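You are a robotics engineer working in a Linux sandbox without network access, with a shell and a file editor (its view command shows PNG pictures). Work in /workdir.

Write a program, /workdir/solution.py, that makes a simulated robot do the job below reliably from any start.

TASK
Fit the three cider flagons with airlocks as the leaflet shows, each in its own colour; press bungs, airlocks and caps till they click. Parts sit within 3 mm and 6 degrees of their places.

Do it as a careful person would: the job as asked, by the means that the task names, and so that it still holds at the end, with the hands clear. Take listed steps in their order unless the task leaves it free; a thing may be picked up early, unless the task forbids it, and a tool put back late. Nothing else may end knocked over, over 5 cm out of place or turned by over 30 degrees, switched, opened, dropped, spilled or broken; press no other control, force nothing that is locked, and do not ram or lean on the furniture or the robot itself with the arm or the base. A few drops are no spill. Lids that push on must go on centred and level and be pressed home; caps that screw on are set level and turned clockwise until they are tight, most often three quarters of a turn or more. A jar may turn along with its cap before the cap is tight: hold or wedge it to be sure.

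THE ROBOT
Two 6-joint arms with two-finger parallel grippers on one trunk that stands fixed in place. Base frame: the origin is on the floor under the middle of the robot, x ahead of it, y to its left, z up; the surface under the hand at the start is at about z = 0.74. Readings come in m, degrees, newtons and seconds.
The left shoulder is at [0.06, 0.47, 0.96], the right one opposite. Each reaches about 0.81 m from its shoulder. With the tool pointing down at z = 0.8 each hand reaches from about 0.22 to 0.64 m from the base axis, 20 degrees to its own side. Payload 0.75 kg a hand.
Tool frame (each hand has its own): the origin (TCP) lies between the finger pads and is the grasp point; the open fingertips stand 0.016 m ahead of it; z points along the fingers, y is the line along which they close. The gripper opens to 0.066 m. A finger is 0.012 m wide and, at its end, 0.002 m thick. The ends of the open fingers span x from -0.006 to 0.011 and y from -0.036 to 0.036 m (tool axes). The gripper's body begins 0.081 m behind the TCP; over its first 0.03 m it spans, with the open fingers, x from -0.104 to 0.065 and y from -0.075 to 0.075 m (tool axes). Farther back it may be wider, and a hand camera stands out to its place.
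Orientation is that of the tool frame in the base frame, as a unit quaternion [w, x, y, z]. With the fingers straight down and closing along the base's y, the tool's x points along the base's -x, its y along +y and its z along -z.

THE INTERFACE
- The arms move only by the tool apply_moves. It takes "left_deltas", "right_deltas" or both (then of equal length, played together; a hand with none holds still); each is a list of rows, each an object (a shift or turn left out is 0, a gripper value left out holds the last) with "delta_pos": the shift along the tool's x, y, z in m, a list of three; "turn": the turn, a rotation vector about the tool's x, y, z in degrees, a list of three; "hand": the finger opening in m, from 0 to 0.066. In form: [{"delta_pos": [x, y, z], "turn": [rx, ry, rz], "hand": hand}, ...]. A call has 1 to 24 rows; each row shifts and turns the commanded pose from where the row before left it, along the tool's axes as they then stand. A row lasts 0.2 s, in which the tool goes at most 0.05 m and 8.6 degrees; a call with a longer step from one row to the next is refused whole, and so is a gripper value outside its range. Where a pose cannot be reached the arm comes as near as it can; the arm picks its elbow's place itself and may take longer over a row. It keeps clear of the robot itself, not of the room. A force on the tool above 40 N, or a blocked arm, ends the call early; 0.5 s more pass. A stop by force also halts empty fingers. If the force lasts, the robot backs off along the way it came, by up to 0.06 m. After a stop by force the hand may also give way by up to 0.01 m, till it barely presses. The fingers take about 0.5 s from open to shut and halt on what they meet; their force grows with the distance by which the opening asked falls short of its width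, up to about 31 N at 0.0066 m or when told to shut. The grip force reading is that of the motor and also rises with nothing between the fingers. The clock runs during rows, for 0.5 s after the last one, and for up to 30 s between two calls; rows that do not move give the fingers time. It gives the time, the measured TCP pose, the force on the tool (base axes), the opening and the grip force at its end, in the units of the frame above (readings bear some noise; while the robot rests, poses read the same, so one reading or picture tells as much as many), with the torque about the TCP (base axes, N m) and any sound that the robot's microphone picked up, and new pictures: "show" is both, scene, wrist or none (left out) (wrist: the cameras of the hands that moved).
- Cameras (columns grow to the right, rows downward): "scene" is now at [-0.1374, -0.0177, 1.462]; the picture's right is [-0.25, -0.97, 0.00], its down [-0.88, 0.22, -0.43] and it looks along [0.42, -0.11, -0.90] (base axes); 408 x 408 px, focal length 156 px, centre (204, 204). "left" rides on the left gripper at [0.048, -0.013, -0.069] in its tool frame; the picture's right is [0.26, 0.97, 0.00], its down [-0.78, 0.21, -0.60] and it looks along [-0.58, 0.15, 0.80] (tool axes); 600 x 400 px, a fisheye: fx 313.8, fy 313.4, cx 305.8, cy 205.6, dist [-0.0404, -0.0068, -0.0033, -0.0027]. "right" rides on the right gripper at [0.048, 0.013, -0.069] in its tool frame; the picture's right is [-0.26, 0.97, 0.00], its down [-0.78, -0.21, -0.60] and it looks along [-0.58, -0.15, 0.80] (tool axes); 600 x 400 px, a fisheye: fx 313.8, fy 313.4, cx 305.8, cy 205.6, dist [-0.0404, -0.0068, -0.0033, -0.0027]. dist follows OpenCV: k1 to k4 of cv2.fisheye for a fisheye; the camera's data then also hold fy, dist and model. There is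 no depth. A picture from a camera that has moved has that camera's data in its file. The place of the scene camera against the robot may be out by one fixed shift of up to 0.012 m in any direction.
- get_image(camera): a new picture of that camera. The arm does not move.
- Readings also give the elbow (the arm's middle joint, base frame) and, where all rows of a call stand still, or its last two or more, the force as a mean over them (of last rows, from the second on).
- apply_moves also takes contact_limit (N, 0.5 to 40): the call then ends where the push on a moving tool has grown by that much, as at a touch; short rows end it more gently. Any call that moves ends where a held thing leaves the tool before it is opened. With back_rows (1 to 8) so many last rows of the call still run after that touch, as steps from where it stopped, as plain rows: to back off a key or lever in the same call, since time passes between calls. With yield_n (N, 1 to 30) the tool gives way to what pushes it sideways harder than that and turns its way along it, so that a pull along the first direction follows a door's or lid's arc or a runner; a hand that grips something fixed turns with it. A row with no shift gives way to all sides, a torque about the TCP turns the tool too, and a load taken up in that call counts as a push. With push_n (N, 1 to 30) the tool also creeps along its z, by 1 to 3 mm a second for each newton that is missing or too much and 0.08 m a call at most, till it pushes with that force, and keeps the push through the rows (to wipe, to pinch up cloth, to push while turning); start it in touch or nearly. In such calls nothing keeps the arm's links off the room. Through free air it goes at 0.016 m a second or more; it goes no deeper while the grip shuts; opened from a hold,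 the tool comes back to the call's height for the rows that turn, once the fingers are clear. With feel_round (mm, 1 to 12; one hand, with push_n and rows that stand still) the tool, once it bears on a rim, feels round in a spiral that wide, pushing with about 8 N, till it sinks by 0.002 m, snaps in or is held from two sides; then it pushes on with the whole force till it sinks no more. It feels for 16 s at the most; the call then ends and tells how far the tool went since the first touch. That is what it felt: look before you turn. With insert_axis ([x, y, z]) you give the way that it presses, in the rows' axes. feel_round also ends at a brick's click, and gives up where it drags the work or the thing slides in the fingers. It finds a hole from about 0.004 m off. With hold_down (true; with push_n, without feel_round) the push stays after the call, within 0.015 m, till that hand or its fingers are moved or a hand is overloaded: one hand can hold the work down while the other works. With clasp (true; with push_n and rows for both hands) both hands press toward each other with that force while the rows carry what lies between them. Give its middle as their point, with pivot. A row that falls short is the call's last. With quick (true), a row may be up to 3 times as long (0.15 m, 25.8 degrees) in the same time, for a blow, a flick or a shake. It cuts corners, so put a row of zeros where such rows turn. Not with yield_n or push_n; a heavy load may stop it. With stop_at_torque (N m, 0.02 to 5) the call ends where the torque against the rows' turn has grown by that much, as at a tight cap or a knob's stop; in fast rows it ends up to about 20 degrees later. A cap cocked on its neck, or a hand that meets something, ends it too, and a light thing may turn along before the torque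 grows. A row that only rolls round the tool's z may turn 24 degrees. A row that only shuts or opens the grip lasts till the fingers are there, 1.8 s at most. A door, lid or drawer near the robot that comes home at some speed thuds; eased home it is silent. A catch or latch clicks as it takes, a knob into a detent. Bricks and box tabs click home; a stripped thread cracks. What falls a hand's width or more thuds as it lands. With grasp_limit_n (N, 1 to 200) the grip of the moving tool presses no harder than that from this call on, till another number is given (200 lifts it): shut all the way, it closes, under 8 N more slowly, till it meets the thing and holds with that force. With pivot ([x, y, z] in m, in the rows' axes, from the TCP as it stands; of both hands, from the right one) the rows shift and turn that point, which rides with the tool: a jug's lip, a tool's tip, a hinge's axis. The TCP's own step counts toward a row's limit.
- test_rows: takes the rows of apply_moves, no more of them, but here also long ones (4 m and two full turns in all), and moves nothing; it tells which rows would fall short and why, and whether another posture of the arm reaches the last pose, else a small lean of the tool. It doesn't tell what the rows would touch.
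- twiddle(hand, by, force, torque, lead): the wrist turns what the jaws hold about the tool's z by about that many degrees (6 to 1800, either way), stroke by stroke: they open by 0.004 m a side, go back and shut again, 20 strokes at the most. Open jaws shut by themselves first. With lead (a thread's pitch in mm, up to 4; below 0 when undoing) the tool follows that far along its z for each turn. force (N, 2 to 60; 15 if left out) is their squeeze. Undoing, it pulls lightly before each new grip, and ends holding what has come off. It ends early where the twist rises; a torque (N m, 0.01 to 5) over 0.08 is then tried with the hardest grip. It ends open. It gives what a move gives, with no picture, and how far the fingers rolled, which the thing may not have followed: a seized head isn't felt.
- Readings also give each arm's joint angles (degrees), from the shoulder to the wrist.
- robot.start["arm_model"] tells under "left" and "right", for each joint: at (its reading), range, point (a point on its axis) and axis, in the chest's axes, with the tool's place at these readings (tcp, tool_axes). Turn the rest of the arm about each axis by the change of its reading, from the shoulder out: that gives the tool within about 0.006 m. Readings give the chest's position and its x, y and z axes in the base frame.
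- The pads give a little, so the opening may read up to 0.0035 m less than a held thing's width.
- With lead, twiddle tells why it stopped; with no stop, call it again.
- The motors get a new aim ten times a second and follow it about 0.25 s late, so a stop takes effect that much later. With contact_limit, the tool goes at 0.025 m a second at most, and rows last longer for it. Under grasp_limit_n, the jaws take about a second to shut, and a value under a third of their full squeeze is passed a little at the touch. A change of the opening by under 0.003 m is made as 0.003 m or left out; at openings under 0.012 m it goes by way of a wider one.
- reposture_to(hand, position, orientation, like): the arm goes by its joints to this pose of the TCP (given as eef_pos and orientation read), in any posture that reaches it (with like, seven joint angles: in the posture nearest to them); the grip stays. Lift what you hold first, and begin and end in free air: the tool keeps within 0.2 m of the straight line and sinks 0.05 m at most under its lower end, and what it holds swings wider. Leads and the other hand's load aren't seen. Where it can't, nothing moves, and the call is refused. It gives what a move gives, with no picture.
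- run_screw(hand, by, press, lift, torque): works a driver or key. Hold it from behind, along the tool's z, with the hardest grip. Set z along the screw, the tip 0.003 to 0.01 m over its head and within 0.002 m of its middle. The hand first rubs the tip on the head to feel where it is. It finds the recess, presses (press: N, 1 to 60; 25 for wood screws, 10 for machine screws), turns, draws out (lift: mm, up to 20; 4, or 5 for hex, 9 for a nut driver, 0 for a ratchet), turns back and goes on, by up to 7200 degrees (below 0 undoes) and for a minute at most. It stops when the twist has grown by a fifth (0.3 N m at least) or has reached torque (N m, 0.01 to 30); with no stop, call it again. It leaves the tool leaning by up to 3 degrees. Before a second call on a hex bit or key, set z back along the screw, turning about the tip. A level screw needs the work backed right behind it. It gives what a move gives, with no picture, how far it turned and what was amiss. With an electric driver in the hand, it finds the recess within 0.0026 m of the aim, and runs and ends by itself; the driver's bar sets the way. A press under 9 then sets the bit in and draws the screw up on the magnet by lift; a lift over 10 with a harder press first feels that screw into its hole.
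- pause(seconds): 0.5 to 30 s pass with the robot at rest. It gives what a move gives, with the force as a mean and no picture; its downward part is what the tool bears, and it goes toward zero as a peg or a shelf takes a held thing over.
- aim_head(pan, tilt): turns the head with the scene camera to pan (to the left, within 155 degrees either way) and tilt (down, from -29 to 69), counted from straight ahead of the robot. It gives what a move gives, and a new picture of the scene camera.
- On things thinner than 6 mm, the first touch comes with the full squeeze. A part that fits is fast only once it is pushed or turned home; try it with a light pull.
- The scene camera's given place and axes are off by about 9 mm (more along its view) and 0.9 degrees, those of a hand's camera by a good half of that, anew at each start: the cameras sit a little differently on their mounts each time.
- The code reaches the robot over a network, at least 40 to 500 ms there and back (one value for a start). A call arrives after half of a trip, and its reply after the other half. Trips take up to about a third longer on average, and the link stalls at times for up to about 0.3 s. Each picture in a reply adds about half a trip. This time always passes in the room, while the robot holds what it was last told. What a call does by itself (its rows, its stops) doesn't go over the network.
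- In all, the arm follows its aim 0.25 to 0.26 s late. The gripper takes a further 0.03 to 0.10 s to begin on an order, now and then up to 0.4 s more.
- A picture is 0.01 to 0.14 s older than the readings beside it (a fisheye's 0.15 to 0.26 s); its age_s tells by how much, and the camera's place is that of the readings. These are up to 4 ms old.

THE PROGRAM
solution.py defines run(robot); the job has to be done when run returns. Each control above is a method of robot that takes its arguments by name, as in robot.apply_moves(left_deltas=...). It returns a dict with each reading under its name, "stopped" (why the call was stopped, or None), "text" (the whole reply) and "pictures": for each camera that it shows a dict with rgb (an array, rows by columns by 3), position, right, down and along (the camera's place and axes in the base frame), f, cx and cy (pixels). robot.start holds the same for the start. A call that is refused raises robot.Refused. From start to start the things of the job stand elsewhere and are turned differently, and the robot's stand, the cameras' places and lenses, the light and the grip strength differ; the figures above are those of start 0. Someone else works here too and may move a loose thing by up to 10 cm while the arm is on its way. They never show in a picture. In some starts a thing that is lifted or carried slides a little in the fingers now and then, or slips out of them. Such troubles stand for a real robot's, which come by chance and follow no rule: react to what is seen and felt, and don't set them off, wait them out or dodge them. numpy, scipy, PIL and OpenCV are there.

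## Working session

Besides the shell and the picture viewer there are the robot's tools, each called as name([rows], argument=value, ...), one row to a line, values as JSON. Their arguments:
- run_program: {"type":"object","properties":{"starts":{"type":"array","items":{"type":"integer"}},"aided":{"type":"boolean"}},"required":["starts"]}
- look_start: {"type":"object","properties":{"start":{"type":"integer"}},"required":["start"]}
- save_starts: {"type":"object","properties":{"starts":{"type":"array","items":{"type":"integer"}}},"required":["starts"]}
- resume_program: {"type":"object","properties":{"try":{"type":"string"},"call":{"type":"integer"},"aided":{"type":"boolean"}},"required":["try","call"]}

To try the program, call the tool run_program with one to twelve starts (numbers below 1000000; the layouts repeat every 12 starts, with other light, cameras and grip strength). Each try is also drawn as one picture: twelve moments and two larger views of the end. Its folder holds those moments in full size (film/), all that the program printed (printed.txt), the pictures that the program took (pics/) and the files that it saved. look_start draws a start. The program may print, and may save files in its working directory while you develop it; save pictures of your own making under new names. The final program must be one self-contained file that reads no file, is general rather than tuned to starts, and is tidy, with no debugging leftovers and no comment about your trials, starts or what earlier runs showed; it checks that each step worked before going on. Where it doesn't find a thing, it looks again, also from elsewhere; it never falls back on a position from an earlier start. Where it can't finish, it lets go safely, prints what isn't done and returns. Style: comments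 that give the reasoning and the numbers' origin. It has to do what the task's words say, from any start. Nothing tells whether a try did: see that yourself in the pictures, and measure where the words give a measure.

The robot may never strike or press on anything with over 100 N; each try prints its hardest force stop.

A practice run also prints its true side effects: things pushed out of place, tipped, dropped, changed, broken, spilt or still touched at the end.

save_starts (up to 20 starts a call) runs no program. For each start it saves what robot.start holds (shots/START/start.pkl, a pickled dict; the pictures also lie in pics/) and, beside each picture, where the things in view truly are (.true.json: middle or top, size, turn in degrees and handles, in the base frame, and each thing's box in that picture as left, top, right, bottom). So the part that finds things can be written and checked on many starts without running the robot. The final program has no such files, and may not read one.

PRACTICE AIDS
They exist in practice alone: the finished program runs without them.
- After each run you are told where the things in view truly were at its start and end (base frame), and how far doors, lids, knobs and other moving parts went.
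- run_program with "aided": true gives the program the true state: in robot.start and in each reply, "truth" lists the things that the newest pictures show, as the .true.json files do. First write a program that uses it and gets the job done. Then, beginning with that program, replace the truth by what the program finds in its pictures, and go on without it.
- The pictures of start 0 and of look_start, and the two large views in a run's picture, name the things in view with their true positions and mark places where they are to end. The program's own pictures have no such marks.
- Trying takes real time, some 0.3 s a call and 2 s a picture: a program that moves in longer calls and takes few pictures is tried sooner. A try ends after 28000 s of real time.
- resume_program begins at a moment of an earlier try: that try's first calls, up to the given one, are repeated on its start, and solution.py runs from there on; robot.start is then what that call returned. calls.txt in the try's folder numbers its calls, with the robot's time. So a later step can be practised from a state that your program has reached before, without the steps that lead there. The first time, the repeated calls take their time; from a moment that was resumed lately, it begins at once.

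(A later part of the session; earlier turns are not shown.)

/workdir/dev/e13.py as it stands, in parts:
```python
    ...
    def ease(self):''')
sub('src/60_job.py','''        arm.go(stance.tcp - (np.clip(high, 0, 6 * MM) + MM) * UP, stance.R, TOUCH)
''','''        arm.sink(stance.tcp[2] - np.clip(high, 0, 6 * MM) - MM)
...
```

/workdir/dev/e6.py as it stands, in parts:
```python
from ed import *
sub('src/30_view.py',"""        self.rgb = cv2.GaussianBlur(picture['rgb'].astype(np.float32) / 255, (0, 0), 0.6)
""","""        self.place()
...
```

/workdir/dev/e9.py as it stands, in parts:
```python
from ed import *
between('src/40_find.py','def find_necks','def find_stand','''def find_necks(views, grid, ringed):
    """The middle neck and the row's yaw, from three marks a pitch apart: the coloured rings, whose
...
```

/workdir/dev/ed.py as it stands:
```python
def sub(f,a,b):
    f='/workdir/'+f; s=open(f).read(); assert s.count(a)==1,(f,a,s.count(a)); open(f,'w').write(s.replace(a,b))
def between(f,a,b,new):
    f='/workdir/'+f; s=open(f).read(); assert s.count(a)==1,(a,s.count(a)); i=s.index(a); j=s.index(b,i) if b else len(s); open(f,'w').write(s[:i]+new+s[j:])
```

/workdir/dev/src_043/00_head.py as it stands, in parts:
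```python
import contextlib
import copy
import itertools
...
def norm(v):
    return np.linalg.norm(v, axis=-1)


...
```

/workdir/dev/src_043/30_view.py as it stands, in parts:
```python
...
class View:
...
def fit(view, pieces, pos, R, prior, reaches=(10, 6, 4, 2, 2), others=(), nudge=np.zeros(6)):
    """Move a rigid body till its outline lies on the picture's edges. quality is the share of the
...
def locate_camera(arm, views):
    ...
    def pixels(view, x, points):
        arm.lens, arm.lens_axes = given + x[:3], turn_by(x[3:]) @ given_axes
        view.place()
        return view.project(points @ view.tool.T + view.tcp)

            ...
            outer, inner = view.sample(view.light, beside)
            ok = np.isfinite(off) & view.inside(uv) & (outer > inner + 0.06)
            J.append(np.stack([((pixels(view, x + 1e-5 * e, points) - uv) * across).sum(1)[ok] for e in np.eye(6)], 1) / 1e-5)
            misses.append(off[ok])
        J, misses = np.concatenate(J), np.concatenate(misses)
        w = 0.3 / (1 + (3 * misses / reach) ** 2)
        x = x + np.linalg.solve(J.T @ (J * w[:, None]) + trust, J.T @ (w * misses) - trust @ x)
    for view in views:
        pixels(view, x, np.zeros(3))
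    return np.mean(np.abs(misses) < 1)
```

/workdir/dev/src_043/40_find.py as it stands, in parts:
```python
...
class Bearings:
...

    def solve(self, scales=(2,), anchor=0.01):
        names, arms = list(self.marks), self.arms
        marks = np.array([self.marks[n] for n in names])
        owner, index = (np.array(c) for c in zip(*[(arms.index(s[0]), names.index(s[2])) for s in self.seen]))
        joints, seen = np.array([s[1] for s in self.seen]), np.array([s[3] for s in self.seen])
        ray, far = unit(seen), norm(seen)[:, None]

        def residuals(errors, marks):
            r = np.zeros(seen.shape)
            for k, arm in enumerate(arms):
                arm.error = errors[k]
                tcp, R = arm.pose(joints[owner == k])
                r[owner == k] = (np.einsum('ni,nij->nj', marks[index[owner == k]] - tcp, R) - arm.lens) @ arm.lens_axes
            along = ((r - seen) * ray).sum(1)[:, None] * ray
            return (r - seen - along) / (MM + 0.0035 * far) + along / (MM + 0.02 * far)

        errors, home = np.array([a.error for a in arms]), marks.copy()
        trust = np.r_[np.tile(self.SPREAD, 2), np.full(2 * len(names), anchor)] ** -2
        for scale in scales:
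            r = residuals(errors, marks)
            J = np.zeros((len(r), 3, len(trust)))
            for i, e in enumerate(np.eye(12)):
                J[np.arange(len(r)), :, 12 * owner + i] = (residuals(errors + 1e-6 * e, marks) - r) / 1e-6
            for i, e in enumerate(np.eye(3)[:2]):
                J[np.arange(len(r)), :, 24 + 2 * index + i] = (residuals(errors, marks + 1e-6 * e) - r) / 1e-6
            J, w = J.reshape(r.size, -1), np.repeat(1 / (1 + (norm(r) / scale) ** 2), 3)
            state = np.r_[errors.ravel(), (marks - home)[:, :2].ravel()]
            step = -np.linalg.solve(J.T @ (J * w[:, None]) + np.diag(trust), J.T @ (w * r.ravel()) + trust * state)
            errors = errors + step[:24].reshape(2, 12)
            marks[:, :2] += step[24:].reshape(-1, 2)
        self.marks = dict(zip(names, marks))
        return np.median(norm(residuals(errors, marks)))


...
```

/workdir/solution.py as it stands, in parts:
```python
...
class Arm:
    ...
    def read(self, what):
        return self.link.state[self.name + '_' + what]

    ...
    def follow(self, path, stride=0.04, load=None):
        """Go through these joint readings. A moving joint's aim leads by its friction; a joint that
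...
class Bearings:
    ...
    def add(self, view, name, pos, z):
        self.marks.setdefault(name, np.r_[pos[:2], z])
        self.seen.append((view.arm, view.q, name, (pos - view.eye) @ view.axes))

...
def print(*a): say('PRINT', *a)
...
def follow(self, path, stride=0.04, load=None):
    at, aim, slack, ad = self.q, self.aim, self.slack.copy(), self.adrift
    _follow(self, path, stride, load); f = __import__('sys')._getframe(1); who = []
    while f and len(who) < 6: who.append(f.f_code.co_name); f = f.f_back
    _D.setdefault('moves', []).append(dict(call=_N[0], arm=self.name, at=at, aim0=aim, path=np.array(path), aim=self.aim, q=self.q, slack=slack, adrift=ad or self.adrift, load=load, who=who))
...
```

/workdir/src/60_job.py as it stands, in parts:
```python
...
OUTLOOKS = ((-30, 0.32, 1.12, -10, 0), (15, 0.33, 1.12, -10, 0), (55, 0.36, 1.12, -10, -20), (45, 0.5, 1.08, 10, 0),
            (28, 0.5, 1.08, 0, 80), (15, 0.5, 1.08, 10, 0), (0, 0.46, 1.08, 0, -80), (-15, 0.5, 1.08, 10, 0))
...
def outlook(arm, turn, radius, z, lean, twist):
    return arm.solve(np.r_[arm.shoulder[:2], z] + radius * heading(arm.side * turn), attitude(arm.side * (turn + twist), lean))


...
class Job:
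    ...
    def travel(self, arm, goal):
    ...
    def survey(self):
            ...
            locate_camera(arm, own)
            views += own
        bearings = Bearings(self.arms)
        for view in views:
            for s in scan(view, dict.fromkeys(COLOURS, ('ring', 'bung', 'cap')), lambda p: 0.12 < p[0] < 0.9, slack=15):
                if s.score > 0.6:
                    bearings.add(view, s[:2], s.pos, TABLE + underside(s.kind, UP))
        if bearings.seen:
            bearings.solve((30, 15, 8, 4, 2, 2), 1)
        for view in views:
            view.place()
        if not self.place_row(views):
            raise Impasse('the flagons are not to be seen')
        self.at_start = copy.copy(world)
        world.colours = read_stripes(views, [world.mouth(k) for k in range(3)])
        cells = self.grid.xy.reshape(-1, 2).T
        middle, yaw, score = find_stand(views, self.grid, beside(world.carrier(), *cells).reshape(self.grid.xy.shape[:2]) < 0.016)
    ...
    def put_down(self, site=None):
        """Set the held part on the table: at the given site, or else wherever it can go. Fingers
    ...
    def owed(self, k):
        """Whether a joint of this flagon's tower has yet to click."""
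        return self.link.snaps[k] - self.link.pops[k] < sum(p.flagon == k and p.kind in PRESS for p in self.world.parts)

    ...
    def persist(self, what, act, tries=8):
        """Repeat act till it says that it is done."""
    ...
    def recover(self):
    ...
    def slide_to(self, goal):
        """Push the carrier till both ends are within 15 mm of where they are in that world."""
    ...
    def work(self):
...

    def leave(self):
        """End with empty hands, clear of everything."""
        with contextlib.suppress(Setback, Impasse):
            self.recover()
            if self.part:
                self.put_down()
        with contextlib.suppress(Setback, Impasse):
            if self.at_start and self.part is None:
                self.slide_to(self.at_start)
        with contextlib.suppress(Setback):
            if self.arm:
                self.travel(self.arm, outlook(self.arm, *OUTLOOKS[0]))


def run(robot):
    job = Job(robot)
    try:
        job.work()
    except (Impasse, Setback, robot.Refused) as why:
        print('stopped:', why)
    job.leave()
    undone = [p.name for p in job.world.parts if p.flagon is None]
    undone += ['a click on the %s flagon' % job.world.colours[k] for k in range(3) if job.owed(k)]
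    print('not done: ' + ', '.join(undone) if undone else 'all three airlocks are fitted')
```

```bash
cd /workdir; cat src/50_plan.py
```

```text
# ---------------------------------------------------------------- planning
# Per kind, in the leaflet's order (mm): its middle above the mouth when home, how far above home it
# first meets what it goes onto, how far above home it is let go, and its grips. A grip is a place on
# the part's axis, how far the fingertips reach past it (short of the table and of what the part goes
# onto) and the width there. Only the first grip will do for fitting; the others are for fetching.
Kind = namedtuple('Kind', 'seat meets release grips')
KINDS = {name: Kind(*(np.array(value) * MM for value in row)) for name, row in {
    'ring': (-22, 28, 4, [(2, 3.5, 56)]),
    'bung': (-1, 14, 4, [(6.5, 4, 36)]),
    'airlock': (29, 18, 2, [(16, 8, 34), (26, 6, 34), (-25, 5, 8.6)]),
    'bell': (52, 34, 10, [(16, 4, 22), (19, 3, 22)]),
    'cap': (68, 8, 4.5, [(2, 6, 41)])}.items()}
STEPS = list(KINDS)
# What has to click is pressed from above, as it slides in the fingers first: the height of its top
# over its middle, and the fingers' opening, which for a bung straddles the hole.
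PRESS = {'bung': (13 * MM, 20 * MM), 'airlock': (31 * MM, 0.0), 'cap': (11.5 * MM, 0.0)}
TIP, PAD = 18 * MM, 2.5 * MM            # where the fingertips bear along z, and the pads' middle along x
TIGHT, ROOMY = 1 * MM, 25 * MM          # clearance for a slow, watched move and for a fast one
ROLLS, BETAS = np.arange(-180, 180, 7.5), np.arange(-180, 180, 5.0)
END, BOARD = 0.169, 0.012               # the carrier's end boards: their place along the row, their thickness

# A hold is the TCP and the tool's axes in the part's own frame, with the width between the pads.
Hold = namedtuple('Hold', 'tcp R span')
# A stance is where a hand is to stand, and the way from there into free air.
Stance = namedtuple('Stance', 'arm tcp R hold way cost')
Leg = namedtuple('Leg', 'take site give cost')
# What stands on the table is made of blocks: a rectangle of half sides a and b, grown by a radius,
# up to a top. With a slope, a shrinks with the height.
Block = namedtuple('Block', 'xy yaw a b radius top slope', defaults=(0.0,))
# The robot's trunk and shoulders, as far out as test_rows has the hands keep clear of them.
TRUNK = [Block((0, 0), 0, 0.17, 0.6, 0, 0.85)] + [Block((0.06, y), 0, 0, 0, 0.105, 0.98) for y in (-0.47, 0.47)]


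def holds_for(grips):
    """Holds across the part's axis, with the fingers at every angle to that axis."""
    return [Hold(station * UP - R @ [PAD, 0, TIP - overlap], R, span)
            for station, overlap, span in grips for R in attitude(0, BETAS)]


def opening(span):
    """Room for the arm's scatter, which is up to 4 mm at full reach."""
    return np.clip(1.15 * span + 7 * MM, 0.026, 0.066)


def box_skin(*ranges):
    axes = [np.linspace(low, high, int((high - low) / 20 + 1.7)) for low, high in ranges]
    return [[*p, 3] for p in itertools.product(*axes) if any(c in r for c, r in zip(p, ranges))]


# The hand as balls (x, y, z, radius), measured in pictures taken by the other hand: the fingers'
# rail, the fisheye camera, the bracket on the other side, and the wrist.
BODY = np.array(box_skin((-50, 30), (-78, 78), (-110, -73)) + box_skin((35, 65), (-30, 30), (-97, -70))
                + box_skin((-120, -50), (-45, 45), (-140, -81)) + [[0, 0, z, 53] for z in (-135, -165, -200)]) * MM


def hand_balls(width, kind=None, hold=None):
    """The hand, with its fingers and the part between them as balls of no radius."""
    points = []
    for z in np.array([18, 14, 9, 3, -5, -15, -25, -35, -45, -55, -65]) * MM:
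        x0, x1, y0, y1 = (np.interp(-z, -FINGER[:, 0], FINGER[:, i]) for i in range(1, 5))
        points += [[x, side * (width / 2 + y), z] for side in (-1, 1)
                   for x, y in ((x0, y0), (x1, y0), (x0, y1), (x1, y1), ((x0 + x1) / 2, y1))]
    if kind:
        rim = corners_of(kind)[ConvexHull(corners_of(kind)).vertices]
        skin = np.concatenate([r * heading(np.arange(0, 360, 30)) + z * UP for r, z in rim])
        points += list((skin - hold.tcp) @ hold.R)
    return np.r_[np.c_[points, np.zeros(len(points))], BODY]


def beside(block, x, y, z=TABLE):
    """The level distance from a block's side, below zero within it."""
    u, v = np.abs(spin(2, -block.yaw)[:2, :2] @ [x - block.xy[0], y - block.xy[1]])
    u, v = u - block.a + block.slope * (z - TABLE), v - block.b
    return np.hypot(u.clip(0), v.clip(0)) + np.maximum(u, v).clip(None, 0) - block.radius


def room(arm, q, balls, blocks):
    """Clearance, up to 2 * ROOMY, of the hand and forearm at each row of joint angles. The table's
    height is known best, and fingers have to come close to it: their first millimetres count fourfold."""
    least = np.full(len(q), -np.inf)
    able = np.flatnonzero(((q >= LOW) & (q <= HIGH)).all(1))
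    if len(able):
        elbow, wrist, tcp, R = arm.frame(q[able])
        forearm = wrist[:, None] + np.linspace(0.1, 1, 7)[:, None] * (elbow - wrist)[:, None]
        points = np.concatenate([tcp[:, None] + balls[:, :3] @ np.swapaxes(R, 1, 2), forearm], 1)
        radius = np.r_[balls[:, 3], [0.04] * 7]
        gap = np.minimum(points[..., 2] - TABLE - radius, 2 * ROOMY)
        gap = np.where(radius > 0, gap, np.maximum(gap, np.minimum(4 * gap, 0.015)))
        # The bracket can swing into the forearm, which is 0.035 m in radius.
        bracket, line = points[:, np.flatnonzero(balls[:, 0] < -0.11)] - wrist[:, None], unit(elbow - wrist)[:, None]
        folded = norm(bracket - (bracket * line).sum(2).clip(0)[..., None] * line).min(1) < 0.045
        live = np.flatnonzero(~folded & (gap.min(1) > -0.01))
        x, y, z = np.moveaxis(points[live], 2, 0).reshape(3, -1)
        near, radius = gap[live].ravel(), np.tile(radius, len(live))
        for block in blocks:
            size = np.hypot(block.a, block.b) + block.radius + 4 * ROOMY
            i = np.flatnonzero(z - radius < block.top + 2 * ROOMY)
            i = i[(np.abs(x[i] - block.xy[0]) < size) & (np.abs(y[i] - block.xy[1]) < size)]
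            if len(i):
                aside, above = beside(block, x[i], y[i], z[i]), z[i] - block.top
                away = np.hypot(aside.clip(0), above.clip(0)) + np.maximum(aside, above).clip(None, 0)
                near[i] = np.minimum(near[i], away - radius[i])
        least[able[live]] = near.reshape(-1, points.shape[1]).min(1)
    return least


def strain(q):
    """The cost of a posture: a stretched elbow, a straight wrist and near stops leave no way to correct."""
    stops = np.minimum(HIGH - q, q - LOW)
    cost = 2 * ramp(q[..., 2], 45, 22) ** 2 + 3 * ramp(q[..., 4], 45, 15) ** 2 + (q[..., 5] / 300) ** 2
    cost = cost + 2 * (ramp(stops / [1, 0.5, 1, 1.5, 1, 1.5], 15, 0) ** 2).sum(-1)
    # The shoulder's stop bounds the reach on the table, by 4 mm a degree: its last bit is dear, but allowed.
    cost = cost + 3 * ramp(stops[..., 1], 1.5, 0)
    return np.where((q[..., 4] > 13) & (stops > [2, 0.3, 2, 6, 2, 6]).all(-1), cost, np.inf)


def squeeze(gap):
    return np.where(gap >= TIGHT, 11 * ramp(gap, 16 * MM, TIGHT) ** 2, np.inf)


class Site:
    """A pose of a part, with the cost of every way to have it in a hand there: by arm, hold and roll
    about the part's axis. rise is how far the hand has to come straight down; bias is a cost per hold."""

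    def __init__(self, arms, kind, holds, pos, axis, blocks, rise=0.0, bias=0.0):
        self.arms, self.kind, self.holds, self.pos, self.axis = arms, kind, holds, pos, axis
        self.blocks, self.rise, self.ways = blocks, rise, {}
        turned, (tcp, R, spans) = frame_of(axis) @ spin(2, ROLLS), (np.array(column) for column in zip(*holds))
        self.R, self.tcp = turned @ R[:, None], pos + np.einsum('rij,hj->hri', turned, tcp)
        down, slant = -self.R[..., 2, 2], np.abs(self.R[..., 2, 1])
        self.cost = np.repeat([np.where((down > -0.3) & (slant < 0.8), 5 * slant ** 2, np.inf) + np.c_[bias]], len(arms), 0)
        for (arm, cost), span in itertools.product(zip(arms, self.cost), np.unique(spans)):
            i = np.nonzero(np.isfinite(cost) & (spans == span)[:, None])
            q = arm.solve(self.tcp[i], self.R[i])
            effort = np.maximum(strain(q), strain(arm.solve(self.tcp[i] + rise * UP, self.R[i])))
            able = np.isfinite(effort)
            effort[able] += squeeze(room(arm, q[able], hand_balls(opening(span)), blocks))
            effort[able] += sum(2 * (np.abs(q[able] - failed).max(1) < 12) for failed in arm.shunned)
            cost[i] += effort

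    def stance(self, a, h):
        """The best stance for this arm and hold, or None if its way out made it dearer than it seemed."""
        r = self.cost[a, h].argmin()
        arm, tcp, R, hold = self.arms[a], self.tcp[h, r], self.R[h, r], self.holds[h]
        if (a, h, r) not in self.ways:
            self.ways[a, h, r], extra = way_out(arm, tcp, R, hand_balls(opening(hold.span), self.kind, hold), self.blocks, self.rise)
            self.cost[a, h, r] += extra
            if extra > 0.3:
                return None
        return Stance(arm, tcp, R, hold, self.ways[a, h, r], self.cost[a, h, r])

    def best(self):
        while np.isfinite(self.cost).any():
            stance = self.stance(*np.unravel_index(self.cost.argmin(), self.cost.shape)[:2])
            if stance:
                return stance
        return None


def way_out(arm, tcp, R, balls, blocks, rise):
    """Shifts of the TCP, a centimetre apart, that lead into free air with the hand's axes kept: first
    straight up by rise, or else between the fingers' planes, then wherever there is most room.
    Also gives what it costs that the way is tighter than its start."""
    way = [z * UP for z in np.linspace(0, rise, int(np.ceil(rise / 0.01)) + 1)]
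    ways = unit(np.array(list(itertools.product((-1, -0.4, 0, 0.4, 1), (-1, -0.4, 0, 0.4, 1), (0.6,)))))
    between = -spin(1, np.arange(-90, 91, 15.0))[..., 2] @ R.T
    liked = unit(0.3 * UP - R[:, 2])
    first = least = max(room(arm, arm.solve(tcp + max(rise, 4 * MM) * UP, R)[None], balls, blocks)[0], 0)
    while len(way) < 32:
        moves = ways if rise or len(way) > 2 else between[between[:, 2] > 0.4]
        q = arm.solve(tcp + way[-1] + 0.01 * moves, R)
        gap = np.where(q[:, 4] > 12, room(arm, q, balls, blocks), -np.inf)
        if not (gap >= min(TIGHT, first - MM)).any():
            break
        stretch = ramp(np.nan_to_num(q[:, 2]), 40, 20)
        best = np.argmax(np.minimum(gap, ROOMY) + 0.008 * moves @ liked + 0.003 * moves[:, 2] - 0.02 * stretch ** 2)
        way.append(way[-1] + 0.01 * moves[best])
        least = min(least, gap[best])
        if gap[best] >= ROOMY and norm(way[-1]) > max(rise + 0.025, 0.055):
            return np.array(way), float(squeeze(max(least, TIGHT)) - squeeze(max(first, TIGHT)))
    return None, np.inf


def first_leg(sites, direct=True):
    """The first leg of the cheapest chain of moves from sites[0] to sites[1], by way of at most two
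    of the other sites. Each move costs 2 on top of its two stances."""
    table = np.array([s.cost.min(2).ravel() for s in sites])
    while True:
        moves = np.array([2 + (row + table).min(1) for row in table])
        moves[1] = np.inf
        moves[0, 1] = moves[0, 1] if direct else np.inf
        np.fill_diagonal(moves, 0)
        moves[:, 0] = np.inf
        totals = moves[0][:, None] + moves + moves[:, 1]
        if not np.isfinite(totals.min()):
            return None
        chain = list(dict.fromkeys([0, *np.unravel_index(totals.argmin(), totals.shape), 1]))
        stances = [sites[i].stance(*np.unravel_index((table[u] + table[v]).argmin(), sites[0].cost.shape[:2]))
                   for u, v in zip(chain, chain[1:]) for i in (u, v)]
        if all(stances):
            return Leg(stances[0], sites[chain[1]], stances[1], totals.min())
        table[chain] = [sites[i].cost.min(2).ravel() for i in chain]


def route(arm, start, goal, balls, blocks, wanted=ROOMY):
    """A joint path in free air: straight if that is clear, else by postures above its two ends,
    else with less room than is wanted."""
    ends = room(arm, np.array([start, goal]), balls, blocks)

    def above(q):
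        tcp, R = arm.pose(q)
        inward = unit((arm.shoulder - tcp) * [1, 1, 0])
        lifted = [arm.solve(tcp + up * UP + back * inward, R) for up in (0.05, 0.11, 0.2) for back in (0, 0.06, 0.14)]
        return [q] + [v for v in lifted if np.isfinite(strain(v))] + [np.r_[q[0], -15, 70, q[3], min(q[4], 80), q[5]]]

    def clear(a, b):
        if (id(a), id(b)) not in known:
            q = np.linspace(a, b, int(np.abs(b - a).max() / 1.5) + 2)
            tcp = arm.pose(q)[0]
            # Near an end that is itself tight, the room has only to grow from there.
            need = np.minimum.reduce([np.full(len(q), wanted)] + [
                gap - 2 * MM + 0.2 * norm(tcp - arm.pose(end)[0]) for gap, end in zip(ends.clip(-0.01), (start, goal))])
            known[id(a), id(b)] = (room(arm, q, balls, blocks) >= need).all()
        return known[id(a), id(b)]

    known, middle = {}, np.r_[(start[0] + goal[0]) / 2, -15, 70, 0, 60, (start[5] + goal[5]) / 2]
    paths = [[start, u, *via, v, goal] for u, v, via in itertools.product(above(start), above(goal), ([], [middle]))]
    paths.sort(key=lambda p: (np.abs(np.diff(p, axis=0)) * [2, 2, 2, 1, 1, 1]).max(1).sum())
    for path in paths:
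        if all(a is b or clear(a, b) for a, b in zip(path, path[1:])):
            return [b for a, b in zip(path, path[1:]) if a is not b]
    return route(arm, start, goal, balls, blocks, wanted * 0.6) if wanted > 6 * MM else None


class Part:
    """pos is None while it isn't known where the part is; flagon is the one that it has gone onto."""

    def __init__(self, kind, colour):
        self.kind, self.colour, self.name = kind, colour, colour + ' ' + kind
        self.pos, self.last, self.axis, self.flagon, self.presses = None, None, UP, None, 0

    def put(self, pos, axis):
        """On the table, a part is at one of its rests."""
        if pos[2] < TABLE + 0.05:
            tilt = min(RESTS[self.kind], key=lambda t: abs(t - angle(axis, UP)))
            axis = spin(2, bearing(axis) * (tilt % 180 != 0)) @ spin(1, tilt) @ UP
            pos = np.r_[pos[:2], TABLE + underside(self.kind, axis)]
        self.pos, self.axis = pos, axis

    def lose(self):
        self.last, self.pos, self.flagon = self.pos, None, None

    def body(self):
        return pieces_of(self.kind, self.colour), self.pos, frame_of(self.axis)

    def block(self):
        radius, half = corners_of(self.kind).max(0)
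        top = self.pos[2] + underside(self.kind, -self.axis)
        if abs(self.axis[2]) > 0.95:
            return Block(self.pos, 0, 0, 0, radius, top)
        return Block(self.pos, bearing(self.axis), half - radius / 3, radius * 2 / 3, radius / 3, top)


class World:
    """What is where. The flagons are numbered along the row's y, from the robot's right."""

    def __init__(self, arms):
        self.arms, self.row, self.axes, self.colours, self.bare, self.kept = arms, None, np.eye(3), None, None, []
        self.fixtures = []
        self.parts = [Part(kind, 'white' if kind == 'bell' else colour) for kind in STEPS for colour in COLOURS]

    def mouth(self, k):
        return self.row + (k - 1) * PITCH * self.axes[:, 1]

    def seat(self, k, kind):
        return self.mouth(k) + KINDS[kind].seat * UP

    def loose(self, but=None):
        return [p for p in self.parts if p.pos is not None and p.flagon is None and p is not but]

    def set_row(self, mouth, yaw, k=1):
        self.axes = spin(2, yaw)
        self.row = np.r_[mouth[:2], MOUTH] - (k - 1) * PITCH * self.axes[:, 1]

    def body(self, k=1, but=None):
        """The three flagons, with what has gone onto them, as one rigid body about mouth k. Rings and
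        bells have millimetres of play and would pull a fit aside, so they only hide things."""
        pieces = [Piece(SOLIDS['flagon'], 'brown', np.array([0, (i - k) * PITCH, 0])) for i in range(3)]
        for p in self.parts:
            if p.flagon is not None and p is not but:
                paint = p.colour if p.kind in PRESS else None
                pieces += pieces_of(p.kind, paint, np.array([0, (p.flagon - k) * PITCH, KINDS[p.kind].seat]))
        return pieces, self.mouth(k), self.axes

    def carrier(self):
        return Block(self.row, bearing(self.axes[:, 0]), 0.058, END + BOARD / 2, 0, TABLE + 0.038)

    def blocks(self, but=None, target=None, upto=None, ends=(-1, 1)):
        """All that is in the way. upto counts that step as done on all flagons. The tower that is the
        target is taken lower, since the fingers are meant to come close to its top."""
        blocks = TRUNK + self.fixtures + [p.block() for p in self.loose(but)] + [self.carrier()]
        blocks += [self.carrier()._replace(xy=self.board(end), b=BOARD / 2, top=TABLE + 0.06) for end in ends]
        for k in range(3):
            kinds = {p.kind for p in self.parts if p.flagon == k and p is not but}
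            kinds |= set(STEPS[:STEPS.index(upto) + (k != target)] if upto else [])
            tower = [(0.018, 0.0)] + [corners_of(kind).max(0) + [0, KINDS[kind].seat] for kind in kinds]
            tower = [(r, top - 0.03 * (k == target)) for r, top in tower] + [(0.045, -0.055), (0.04, -0.044), (0.03, -0.035)]
            blocks += [Block(self.mouth(k), 0, 0, 0, r, MOUTH + top) for r, top in tower]
        return blocks

    def pick_site(self, part, upto=None):
        """Taking a part up, from the table or from a flagon on which it has come to sit wrongly."""
        # From 0.735 m off a shoulder the fingertips have to make do with less of the part. A round
        # part still holds when they stop a little short of its middle, and the more so the wider it is.
        far = min(norm((part.pos - arm.shoulder)[:2]) for arm in self.arms) - 0.735
        holds = holds_for([(at, past - np.clip(far, 0, span / 8), span) for at, past, span in KINDS[part.kind].grips])
        rise = (KINDS[part.kind].meets + 0.01) * (part.pos[2] > TABLE + 0.08)
        return Site(self.arms, part.kind, holds, part.pos, part.axis, self.blocks(part, upto=upto), rise,
                    1.0 * (np.arange(len(holds)) >= len(BETAS)))

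    def press_site(self, part):
        """Standing on a part's top with the fingertips, on their lower edge where the hand leans."""
        top, width = PRESS[part.kind]
        leans = np.array([-40, -30, -20, -10, 10, 15, 20, 25, 30, 40, 50])
        holds = [Hold(top * UP - attitude(0, lean) @ [FINGER[0, 1 + (lean > 0)], 0, TIP], attitude(0, lean), width) for lean in leans]
        return Site(self.arms, None, holds, self.seat(part.flagon, part.kind), UP, self.blocks(target=part.flagon),
                    0.01, ((leans - 12) / 22) ** 2)

    def side_site(self, part):
        """Gripping the bung's flange or the airlock's cup in a finished tower, 9 mm above their middles:
        with nearly level fingers that pass under the cap, and opened as wide as for a cap."""
        holds = [h for h in holds_for([(9 * MM, 6 * MM, 42 * MM)]) if abs(h.R[2, 2]) < 0.6]
        return Site(self.arms, None, holds, self.seat(part.flagon, part.kind), UP, self.blocks(),
                    bias=[3 * h.R[2, 2] ** 2 + (h.R[2, 0] < 0) for h in holds])

    def seat_site(self, part, k, holds, arms, upto=None):
        """Going onto a flagon. The camera sees both the part and its goal best with the fingers about
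        10 degrees from the axis, or with them across the axis and the camera on top."""
        size = KINDS[part.kind]
        beta = [np.degrees(np.arctan2(-h.R[2, 0], -h.R[2, 2])) for h in holds]
        bias = np.interp(beta, (-110, -90, -65, -45, -25, -5, 10, 25, 45, 60, 90), (3, 0.6, 0.6, 1.5, 3, 0.5, 0, 0.3, 2, 6, 12))
        bias[[(h.tcp + h.R[:, 2] * TIP)[2] < size.grips[0, 0] - 0.018 for h in holds]] = np.inf
        return Site(arms, part.kind, holds, self.seat(k, part.kind) + size.release * UP, UP, self.blocks(part, k, upto),
                    size.meets - size.release + 12 * MM, bias)

    def rest_sites(self, part, holds, arms, near, upto=None, lift=0.0):
        """Free places on the table to put the part down on: some that both arms reach, some near one."""
        xy = np.stack(np.mgrid[0.24:0.62:0.01, -0.7:0.7:0.01], -1).reshape(-1, 2)
        blocks = self.blocks(part, upto=upto)
        gap = np.minimum.reduce([beside(b, *xy.T) - 0.15 * (b.top - TABLE) for b in blocks + self.kept]) - norm(corners_of(part.kind)).max()
        reach = np.array([norm(xy - arm.shoulder[:2]) for arm in self.arms])
        merit = np.where((gap > 0.008) & self.bare(xy) & (reach.min(0) > 0.27),
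                         gap.clip(None, 0.04) - 0.1 * norm(xy - near[:2]), -np.inf)
        upset = part.kind != 'airlock' and part.axis[2] < -0.5
        axes = list(heading(np.arange(0, 360, 30))) if part.kind == 'airlock' or upset else []
        axes += [UP] * (part.kind != 'airlock')
        sites = []
        for far in [reach.max(0), *reach] * (1 if len(axes) > 1 else 3):
            i = np.argmax(merit - 0.4 * (far - 0.5).clip(0))
            if np.isfinite(merit[i]):
                sites += [Site(arms, part.kind, holds, np.r_[xy[i], TABLE + lift + underside(part.kind, axis)], axis, blocks)
                          for axis in axes]
            merit[norm(xy - xy[i]) < 0.05] = -np.inf
        return sites

    def plan(self, part, k, early=False):
        """The next leg of a part's way onto flagon k. early asks for a leg to a place on the table
        from which it can be fitted when its turn has come."""
        sites, upto = [self.pick_site(part)], part.kind if early else None
        sites.append(self.seat_site(part, k, sites[0].holds, self.arms, upto))
        leg = None if early else first_leg(sites)
        if (leg is None or leg.cost > 7) and sites[0].best():
            leg = first_leg(sites + self.rest_sites(part, sites[0].holds, self.arms, self.mouth(k), upto), not early)
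        return leg

    def vantages(self, point):
        """Arms and postures that have this point 0.24 m away, in the part of the picture above the fingers."""
        for arm in sorted(self.arms, key=lambda a: norm(a.shoulder - point)):
            for twist in (0, 70, -70):
                R = attitude(bearing(point - arm.shoulder) + twist, [0, 10, -15, 20, 30, 40])
                q = arm.solve(point - R @ (arm.lens + 0.24 * heading(105)[[0, 2, 1]]), R)
                good = (strain(q) < 2) & (room(arm, q, hand_balls(0.066), self.blocks()) > ROOMY)
                if good.any():
                    yield arm, q[good.argmax()]

    def trouble(self, part, upto=None):
        """The cost of the easiest way to take a part up."""
        stance = self.pick_site(part, upto).best()
        return stance.cost if stance else 40.0

    def swung(self, end, pull):
        """The world with one end of the carrier swung toward the robot, about its other end."""
        world, pivot = copy.copy(self), self.row - end * END * self.axes[:, 1]
        turn = spin(2, np.degrees(end * pull / (2 * END)))
        world.row, world.axes = pivot + turn @ (self.row - pivot), turn @ self.axes
        return world

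    def board(self, end):
        """The middle of an end board, 8 mm below its top."""
        return self.row * [1, 1, 0] + self.axes @ [0, end * END, TABLE + 0.052]

    def handle(self, end, pull):
        """The stance for pinching that end's board which holds good all through the swing. A grip
        that would slide off the board soon if it slid is dearer."""
        stations = np.array([-0.04, -0.02, 0.02, 0.04])
        holds, bias = holds_for([(x, 7 * MM, BOARD + 6 * MM) for x in stations]), 1 - 25 * np.sign(pull) * stations
        before, after = (Site(self.arms, None, holds, w.board(end), w.axes[:, 0], w.blocks(ends=[-end]), 0.0, bias.repeat(len(BETAS)))
                         for w in (self, self.swung(end, pull)))
        before.cost = np.maximum(before.cost, after.cost) + np.where(np.abs(before.R[..., 2, 1]) > 0.3, np.inf, 0)
        return before.best()

    def swept(self, worlds):
        """The loose parts that the carrier would touch in any of these worlds."""
        return [p for p in self.loose() if min(beside(w.carrier(), *(p.pos + s * p.axis * corners_of(p.kind)[:, 1].max())[:2, None])[0]
                                               for w in worlds for s in (-1, 1)) < corners_of(p.kind)[:, 0].max() + 6 * MM
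                and (p.pos - self.row) @ self.axes[:, 0] < 0]

    def swings_for(self, stuck):
        """Swings of the carrier's ends that give the hand room at parts behind it, and the parts that
        have to be cleared away first. A swing costs 4 with its undoing, a part to clear 3."""
        best = (sum(map(self.trouble, stuck)), [], [])
        for pulls in sorted(itertools.product((0, 0.045, 0.07, 0.095), repeat=2), key=sum)[1:]:
            swings, worlds = [(end, pull) for end, pull in zip((-1, 1), pulls) if pull], [self]
            for swing in swings:
                worlds.append(worlds[-1].swung(*swing))
            clear = self.swept(worlds[1:])
            for world in worlds[1:]:
                world.parts = [p for p in self.parts if p not in clear]
            cost = 4 * len(swings) + 3 * len(clear) + 15 * sum(pulls)
            if cost < best[0]:
                cost += sum(worlds[-1].trouble(p) for p in stuck)
                if cost < best[0] and all(w.swung(end, -pull).handle(end, pull) for w, (end, pull) in zip(worlds[1:], swings)):
                    best = (cost, swings, clear)
        return best[1:]
```

```bash
cd /workdir/dev; cp -r ../src src_044; grep -n "locate_camera\|Bearings\|\.solve((" hook.py | head; cat ed.py; cat > /tmp/edit.py <<'EOF'
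from ed import *
sub('src/00_head.py', 'import contextlib\n', '''"""Fit three cider flagons with airlocks, in the leaflet's order: rings, bungs, airlocks, bells, caps.

The hand cameras first look the table over; the same pictures calibrate the cameras and the arms.
Each part is then taken, by way of the table where it needs another grip or the other hand, and lined
up in a picture that shows both it and its flagon, so that the arm's errors cancel. Rings and bells
are checked by sight; bungs, airlocks and caps are pressed till they are heard to click.
Lengths are in m and angles in degrees, unless a comment says otherwise.
"""
import contextlib
''')
sub('src/30_view.py', '''        pixels(view, x, np.zeros(3))
    return np.mean(np.abs(misses) < 1)
''', '''        pixels(view, x, np.zeros(3))
''')
sub('src/40_find.py', '''        self.marks = dict(zip(names, marks))
        return np.median(norm(residuals(errors, marks)))
''', '''        for arm, error in zip(arms, errors):
            arm.error = error
''')
sub('src/40_find.py', '''    def solve(self, scales=(2,), anchor=0.01):
        names, arms''', '''    def solve(self):
        """Misreadings are weighted out ever more sharply. The landmarks may go wherever they fit."""
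        names, arms''')
sub('src/40_find.py', '''np.full(2 * len(names), anchor)] ** -2
        for scale in scales:''', '''np.ones(2 * len(names))] ** -2
        for scale in (30, 15, 8, 4, 2, 2):''')
sub('src/60_job.py', 'bearings.solve((30, 15, 8, 4, 2, 2), 1)', 'bearings.solve()')
between('src/60_job.py', '    def leave(self):', 'def run(robot):', '')
EOF
sed -n 1,200p hook.py | head -120
```

```text
def sub(f,a,b):
    f='/workdir/'+f; s=open(f).read(); assert s.count(a)==1,(f,a,s.count(a)); open(f,'w').write(s.replace(a,b))
def between(f,a,b,new):
    f='/workdir/'+f; s=open(f).read(); assert s.count(a)==1,(a,s.count(a)); i=s.index(a); j=s.index(b,i) if b else len(s); open(f,'w').write(s[:i]+new+s[j:])


# ---- development hooks (not part of the final program)
import pickle, time, traceback, builtins
np.set_printoptions(precision=1, suppress=True, linewidth=220)
_LOG = open('log.txt', 'w'); _D = dict(looks=[], fits=[], calls=[]); _N = [0]; _T0 = time.time(); _J = []
def say(*a): builtins.print(_N[0], *a, file=_LOG, flush=True)
def print(*a): say('PRINT', *a)
_call = Link.call
def call(self, name, **k):
    r = _call(self, name, **k); _N[0] += 1
    _D['calls'].append({x: v for x, v in r.items() if x not in ('pictures', 'truth', 'text') and 'chest' not in x})
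    if r.get('heard') or r['stopped'] or 'out of reach' in r['text']: say('  !!', r.get('heard'), str(r['stopped'])[:90], 'REACH' * ('out of reach' in r['text']))
    return r
Link.call = call
_look = Arm.look
def look(self):
    v = _look(self); v.n = len(_D['looks']); v.truth = self.link.state.get('truth', [])
    _D['looks'].append(dict(call=_N[0], arm=self.name, q=v.q, width=v.width, truth=v.truth, cam={k: x for k, x in self.link.state['pictures'][self.name].items() if k != 'rgb'})); return v
Arm.look = look
def _true(v, name, near):
    kind = name.split()[-1]
    ts = [t for t in v.truth if t['name'].endswith(kind) and (kind == 'bell' or t['name'].startswith(name.split()[0]))]
    return min(ts, key=lambda t: norm(np.array(t['centre']) - near)) if ts else None
_measure = measure
def measure(view, body, prior, others=()):
    f = _measure(view, body, prior, others); nm = lambda p: [k for k, s in SOLIDS.items() if s is p.solid][0]
    pk = lambda b: ([(nm(p), p.paint, p.at) for p in b[0]], b[1], b[2]); who = __import__('sys')._getframe(1).f_code.co_name
    _D['fits'].append(dict(n=view.n, who=who, body=pk(body), prior=prior, others=[pk(b) for b in others], fit=tuple(f)))
    if who == '<listcomp>': who = 'see_loose'
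    if who != '<genexpr>':
        name = str(body[0][0].paint) + ' ' + nm(body[0][0]); t = _true(view, 'flagon carrier' if 'flagon' in name else name, f.pos); e = ''
        if t:
            c = np.array(t['centre'])
            if 'flagon' in name: c = np.r_[c[:2], MOUTH] + spin(2, t['yaw'] + 90) @ -body[0][1].at
            e = 'est-true %s ttilt %s' % ((f.pos - c) * 1000, t['tilt'])
        say('     v%d' % view.n, who, name, 'q %.2f n %d' % (f.quality, f.count), 'moved', (f.pos - body[1]) * 1000, '%.1f°' % angle(f.R[:, 2], body[2][:, 2]), e)
    return f
def _desc(s): return '%s lean %.0f roll %.0f cost %.1f q %s' % (s.arm.name, np.degrees(np.arctan2(-s.R[2, 0], -s.R[2, 2])), np.degrees(np.arcsin(s.R[2, 1])), s.cost, s.arm.solve(s.tcp, s.R).round().astype(int))
def _wrap(cls, name, text):
    fn = getattr(cls, name)
    def w(self, *a, **k):
        say(name, text(self, *a, **k), 'clock', (self.link.state['clock'])); return fn(self, *a, **k)
    setattr(cls, name, w)
_wrap(Job, 'take', lambda j, p, s: '%s %s' % (p.name, p.pos * 1000)); _wrap(Job, 'arrive', lambda j, s, w=None: _desc(s))
_wrap(Job, 'press_by_sides', lambda j, p: p.name); _wrap(Job, 'insert', lambda j, k: k); _wrap(Job, 'press', lambda j, p: p.name); _wrap(Job, 'swing', lambda j, *a: '%d %.0f row %s yaw %.1f' % (a[0], a[1] * 1000, j.world.row * 1000, bearing(j.world.axes[:, 0])))
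_wrap(Job, 'put_down', lambda j, s=None: s and s.pos * 1000); _wrap(Job, 'prepare', lambda j, k: k); _wrap(Job, 'find_row', lambda j: '')
_lu = Job.line_up
def line_up(self, k, row):
    r = _lu(self, k, row); say('   line_up off %.1f in %.1f' % (r[1] * 1000, (KINDS[self.part.kind].meets - r[2]) * 1000)); return r
Job.line_up = line_up
_go = Arm.go
def go(self, p, R, load=None):
    m = _go(self, p, R, load); say('       go%s z %.1f' % (len(np.reshape(p, (-1, 3))), np.reshape(p, (-1, 3))[-1, 2] * 1000), 'miss', m * 1000, 'F', self.force, 'load %.1f' % norm(load) if load is not None and load.any() else ''); return m
Arm.go = go
_follow = Arm.follow
def follow(self, path, stride=0.04, load=None):
    at, aim, slack, ad = self.q, self.aim, self.slack.copy(), self.adrift
    _follow(self, path, stride, load); f = __import__('sys')._getframe(1); who = []
    while f and len(who) < 6: who.append(f.f_code.co_name); f = f.f_back
    _D.setdefault('moves', []).append(dict(call=_N[0], arm=self.name, at=at, aim0=aim, path=np.array(path), aim=self.aim, q=self.q, slack=slack, adrift=ad or self.adrift, load=load, who=who))
Arm.follow = follow
_sink = Arm.sink
def sink(self, z): _sink(self, z); say('       go1 sink z %.1f' % (z * 1000), 'at', self.pose()[0] * 1000, 'F', self.force)
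Arm.sink = sink
_push = Arm.push
def push(self, f): _push(self, f); say('       push', self.pose()[0] * 1000, 'F', self.force)
Arm.push = push
_grip = Arm.grip
def grip(self, w, limit=200):
    r = _grip(self, w, limit)
    if w == 0: say('       grip %.1f' % (r * 1000), self.read('grasp_force'))
    return r
Arm.grip = grip
_fr = Job.find_row
def find_row(self): _fr(self); say('found row', self.world.row * 1000, bearing(self.world.axes[:, 0]))
Job.find_row = find_row
_init = Job.__init__
def init(self, robot): _init(self, robot); _J.append(self)
Job.__init__ = init
_survey = Job.survey
def survey(self):
    _survey(self); w = self.world
    say('row', w.row * 1000, bearing(w.axes[:, 0]), w.colours, [(b.xy[:2] * 1000, b.yaw) for b in w.fixtures], [np.degrees(a.error[:6]) for a in self.arms], [a.lens * 1000 for a in self.arms])
Job.survey = survey
_run = run
def run(robot):
    try: _run(robot)
    except Exception: say(traceback.format_exc()); builtins.print('CRASH')
    finally:
        _D['cal'] = {a.name: (a.error, a.lens, a.lens_axes) for a in _J[0].arms}; say('real time', time.time() - _T0); pickle.dump(_D, open('d.pkl', 'wb'))
```

```bash
cd /workdir/dev; sed -i '$d' /tmp/edit.py; cat >> /tmp/edit.py <<'EOF'
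between('src/60_job.py', '    def leave(self):', None, '''    def leave(self):
        """End with empty hands, the carrier where it stood and the arms clear of everything."""
        def empty():
            if self.part:
                self.put_down()
            return True

        def withdraw():
            if self.arm:
                self.travel(self.arm, outlook(self.arm, *OUTLOOKS[0]))
            return True
        with reported():
            self.recover()
            self.persist('putting the part down', empty)
            if self.at_start:
                self.slide_to(self.at_start)
        with reported():
            self.persist('withdrawing', withdraw, 3)


@contextlib.contextmanager
def reported():
    """Whatever ends a stage early, the stages that make things safe still have to follow."""
    try:
        yield
    except Exception as why:
        print('stopped:', why)


def run(robot):
    job = Job(robot)
    with reported():
        job.work()
    job.leave()
    undone = [p.name for p in job.world.parts if p.flagon is None]
    undone += ['a click on the %s flagon' % job.world.colours[k] for k in range(3) if job.owed(k)]
    print('not done: ' + ', '.join(undone) if undone else 'all three airlocks are fitted')
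''')
EOF
cp /tmp/edit.py ./edit_final.py; python edit_final.py; cd ..; sh dev/build.sh final; python - <<'EOF'
import ast,re
s=open('/workdir/solution.py').read()
t=ast.parse(s)
names=set()
for n in ast.walk(t):
    if isinstance(n,(ast.FunctionDef,ast.ClassDef)): names.add(n.name)
    if isinstance(n,ast.Name) and isinstance(n.ctx,ast.Store): names.add(n.id)
    if isinstance(n,ast.Attribute) and isinstance(n.ctx,ast.Store): names.add(n.attr)
for n in sorted(names):
    if len(re.findall(r'\b'+n+r'\b',s))<2: print('once:',n)
print(max(map(len,s.split('\n'))))
EOF
python -m pyflakes solution.py 2>&1 | head; grep -n -i -E "trial|start [0-9]|earlier run|truth|aided|open\(|pickle|debug" solution.py; diff -r src dev/src_044 | head -120
```

```text
1971 solution.py
once: run
142
python3.13: No module named pyflakes
diff -r src/00_head.py dev/src_044/00_head.py
1,8d0
< """Fit three cider flagons with airlocks, in the leaflet's order: rings, bungs, airlocks, bells, caps.
< 
< The hand cameras first look the table over; the same pictures calibrate the cameras and the arms.
< Each part is then taken, by way of the table where it needs another grip or the other hand, and lined
< up in a picture that shows both it and its flagon, so that the arm's errors cancel. Rings and bells
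< are checked by sight; bungs, airlocks and caps are pressed till they are heard to click.
< Lengths are in m and angles in degrees, unless a comment says otherwise.
< """
diff -r src/30_view.py dev/src_044/30_view.py
225a226
>     return np.mean(np.abs(misses) < 1)
diff -r src/40_find.py dev/src_044/40_find.py
131,132c131
<     def solve(self):
<         """Misreadings are weighted out ever more sharply. The landmarks may go wherever they fit."""
---
>     def solve(self, scales=(2,), anchor=0.01):
149,150c148,149
<         trust = np.r_[np.tile(self.SPREAD, 2), np.ones(2 * len(names))] ** -2
<         for scale in (30, 15, 8, 4, 2, 2):
---
>         trust = np.r_[np.tile(self.SPREAD, 2), np.full(2 * len(names), anchor)] ** -2
>         for scale in scales:
162,163c161,162
<         for arm, error in zip(arms, errors):
<             arm.error = error
---
>         self.marks = dict(zip(names, marks))
>         return np.median(norm(residuals(errors, marks)))
diff -r src/60_job.py dev/src_044/60_job.py
118c118
<             bearings.solve()
---
>             bearings.solve((30, 15, 8, 4, 2, 2), 1)
624,625c624,626
<         """End with empty hands, the carrier where it stood and the arms clear of everything."""
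<         def empty():
---
>         """End with empty hands, clear of everything."""
>         with contextlib.suppress(Setback, Impasse):
>             self.recover()
628,630c629,632
<             return True
< 
<         def withdraw():
---
>         with contextlib.suppress(Setback, Impasse):
>             if self.at_start and self.part is None:
>                 self.slide_to(self.at_start)
>         with contextlib.suppress(Setback):
633,649d634
<             return True
<         with reported():
<             self.recover()
<             self.persist('putting the part down', empty)
<             if self.at_start:
<                 self.slide_to(self.at_start)
<         with reported():
<             self.persist('withdrawing', withdraw, 3)
< 
< 
< @contextlib.contextmanager
< def reported():
<     """Whatever ends a stage early, the stages that make things safe still have to follow."""
<     try:
<         yield
<     except Exception as why:
<         print('stopped:', why)
654c639
<     with reported():
---
>     try:
655a641,642
>     except (Impasse, Setback, robot.Refused) as why:
>         print('stopped:', why)
```

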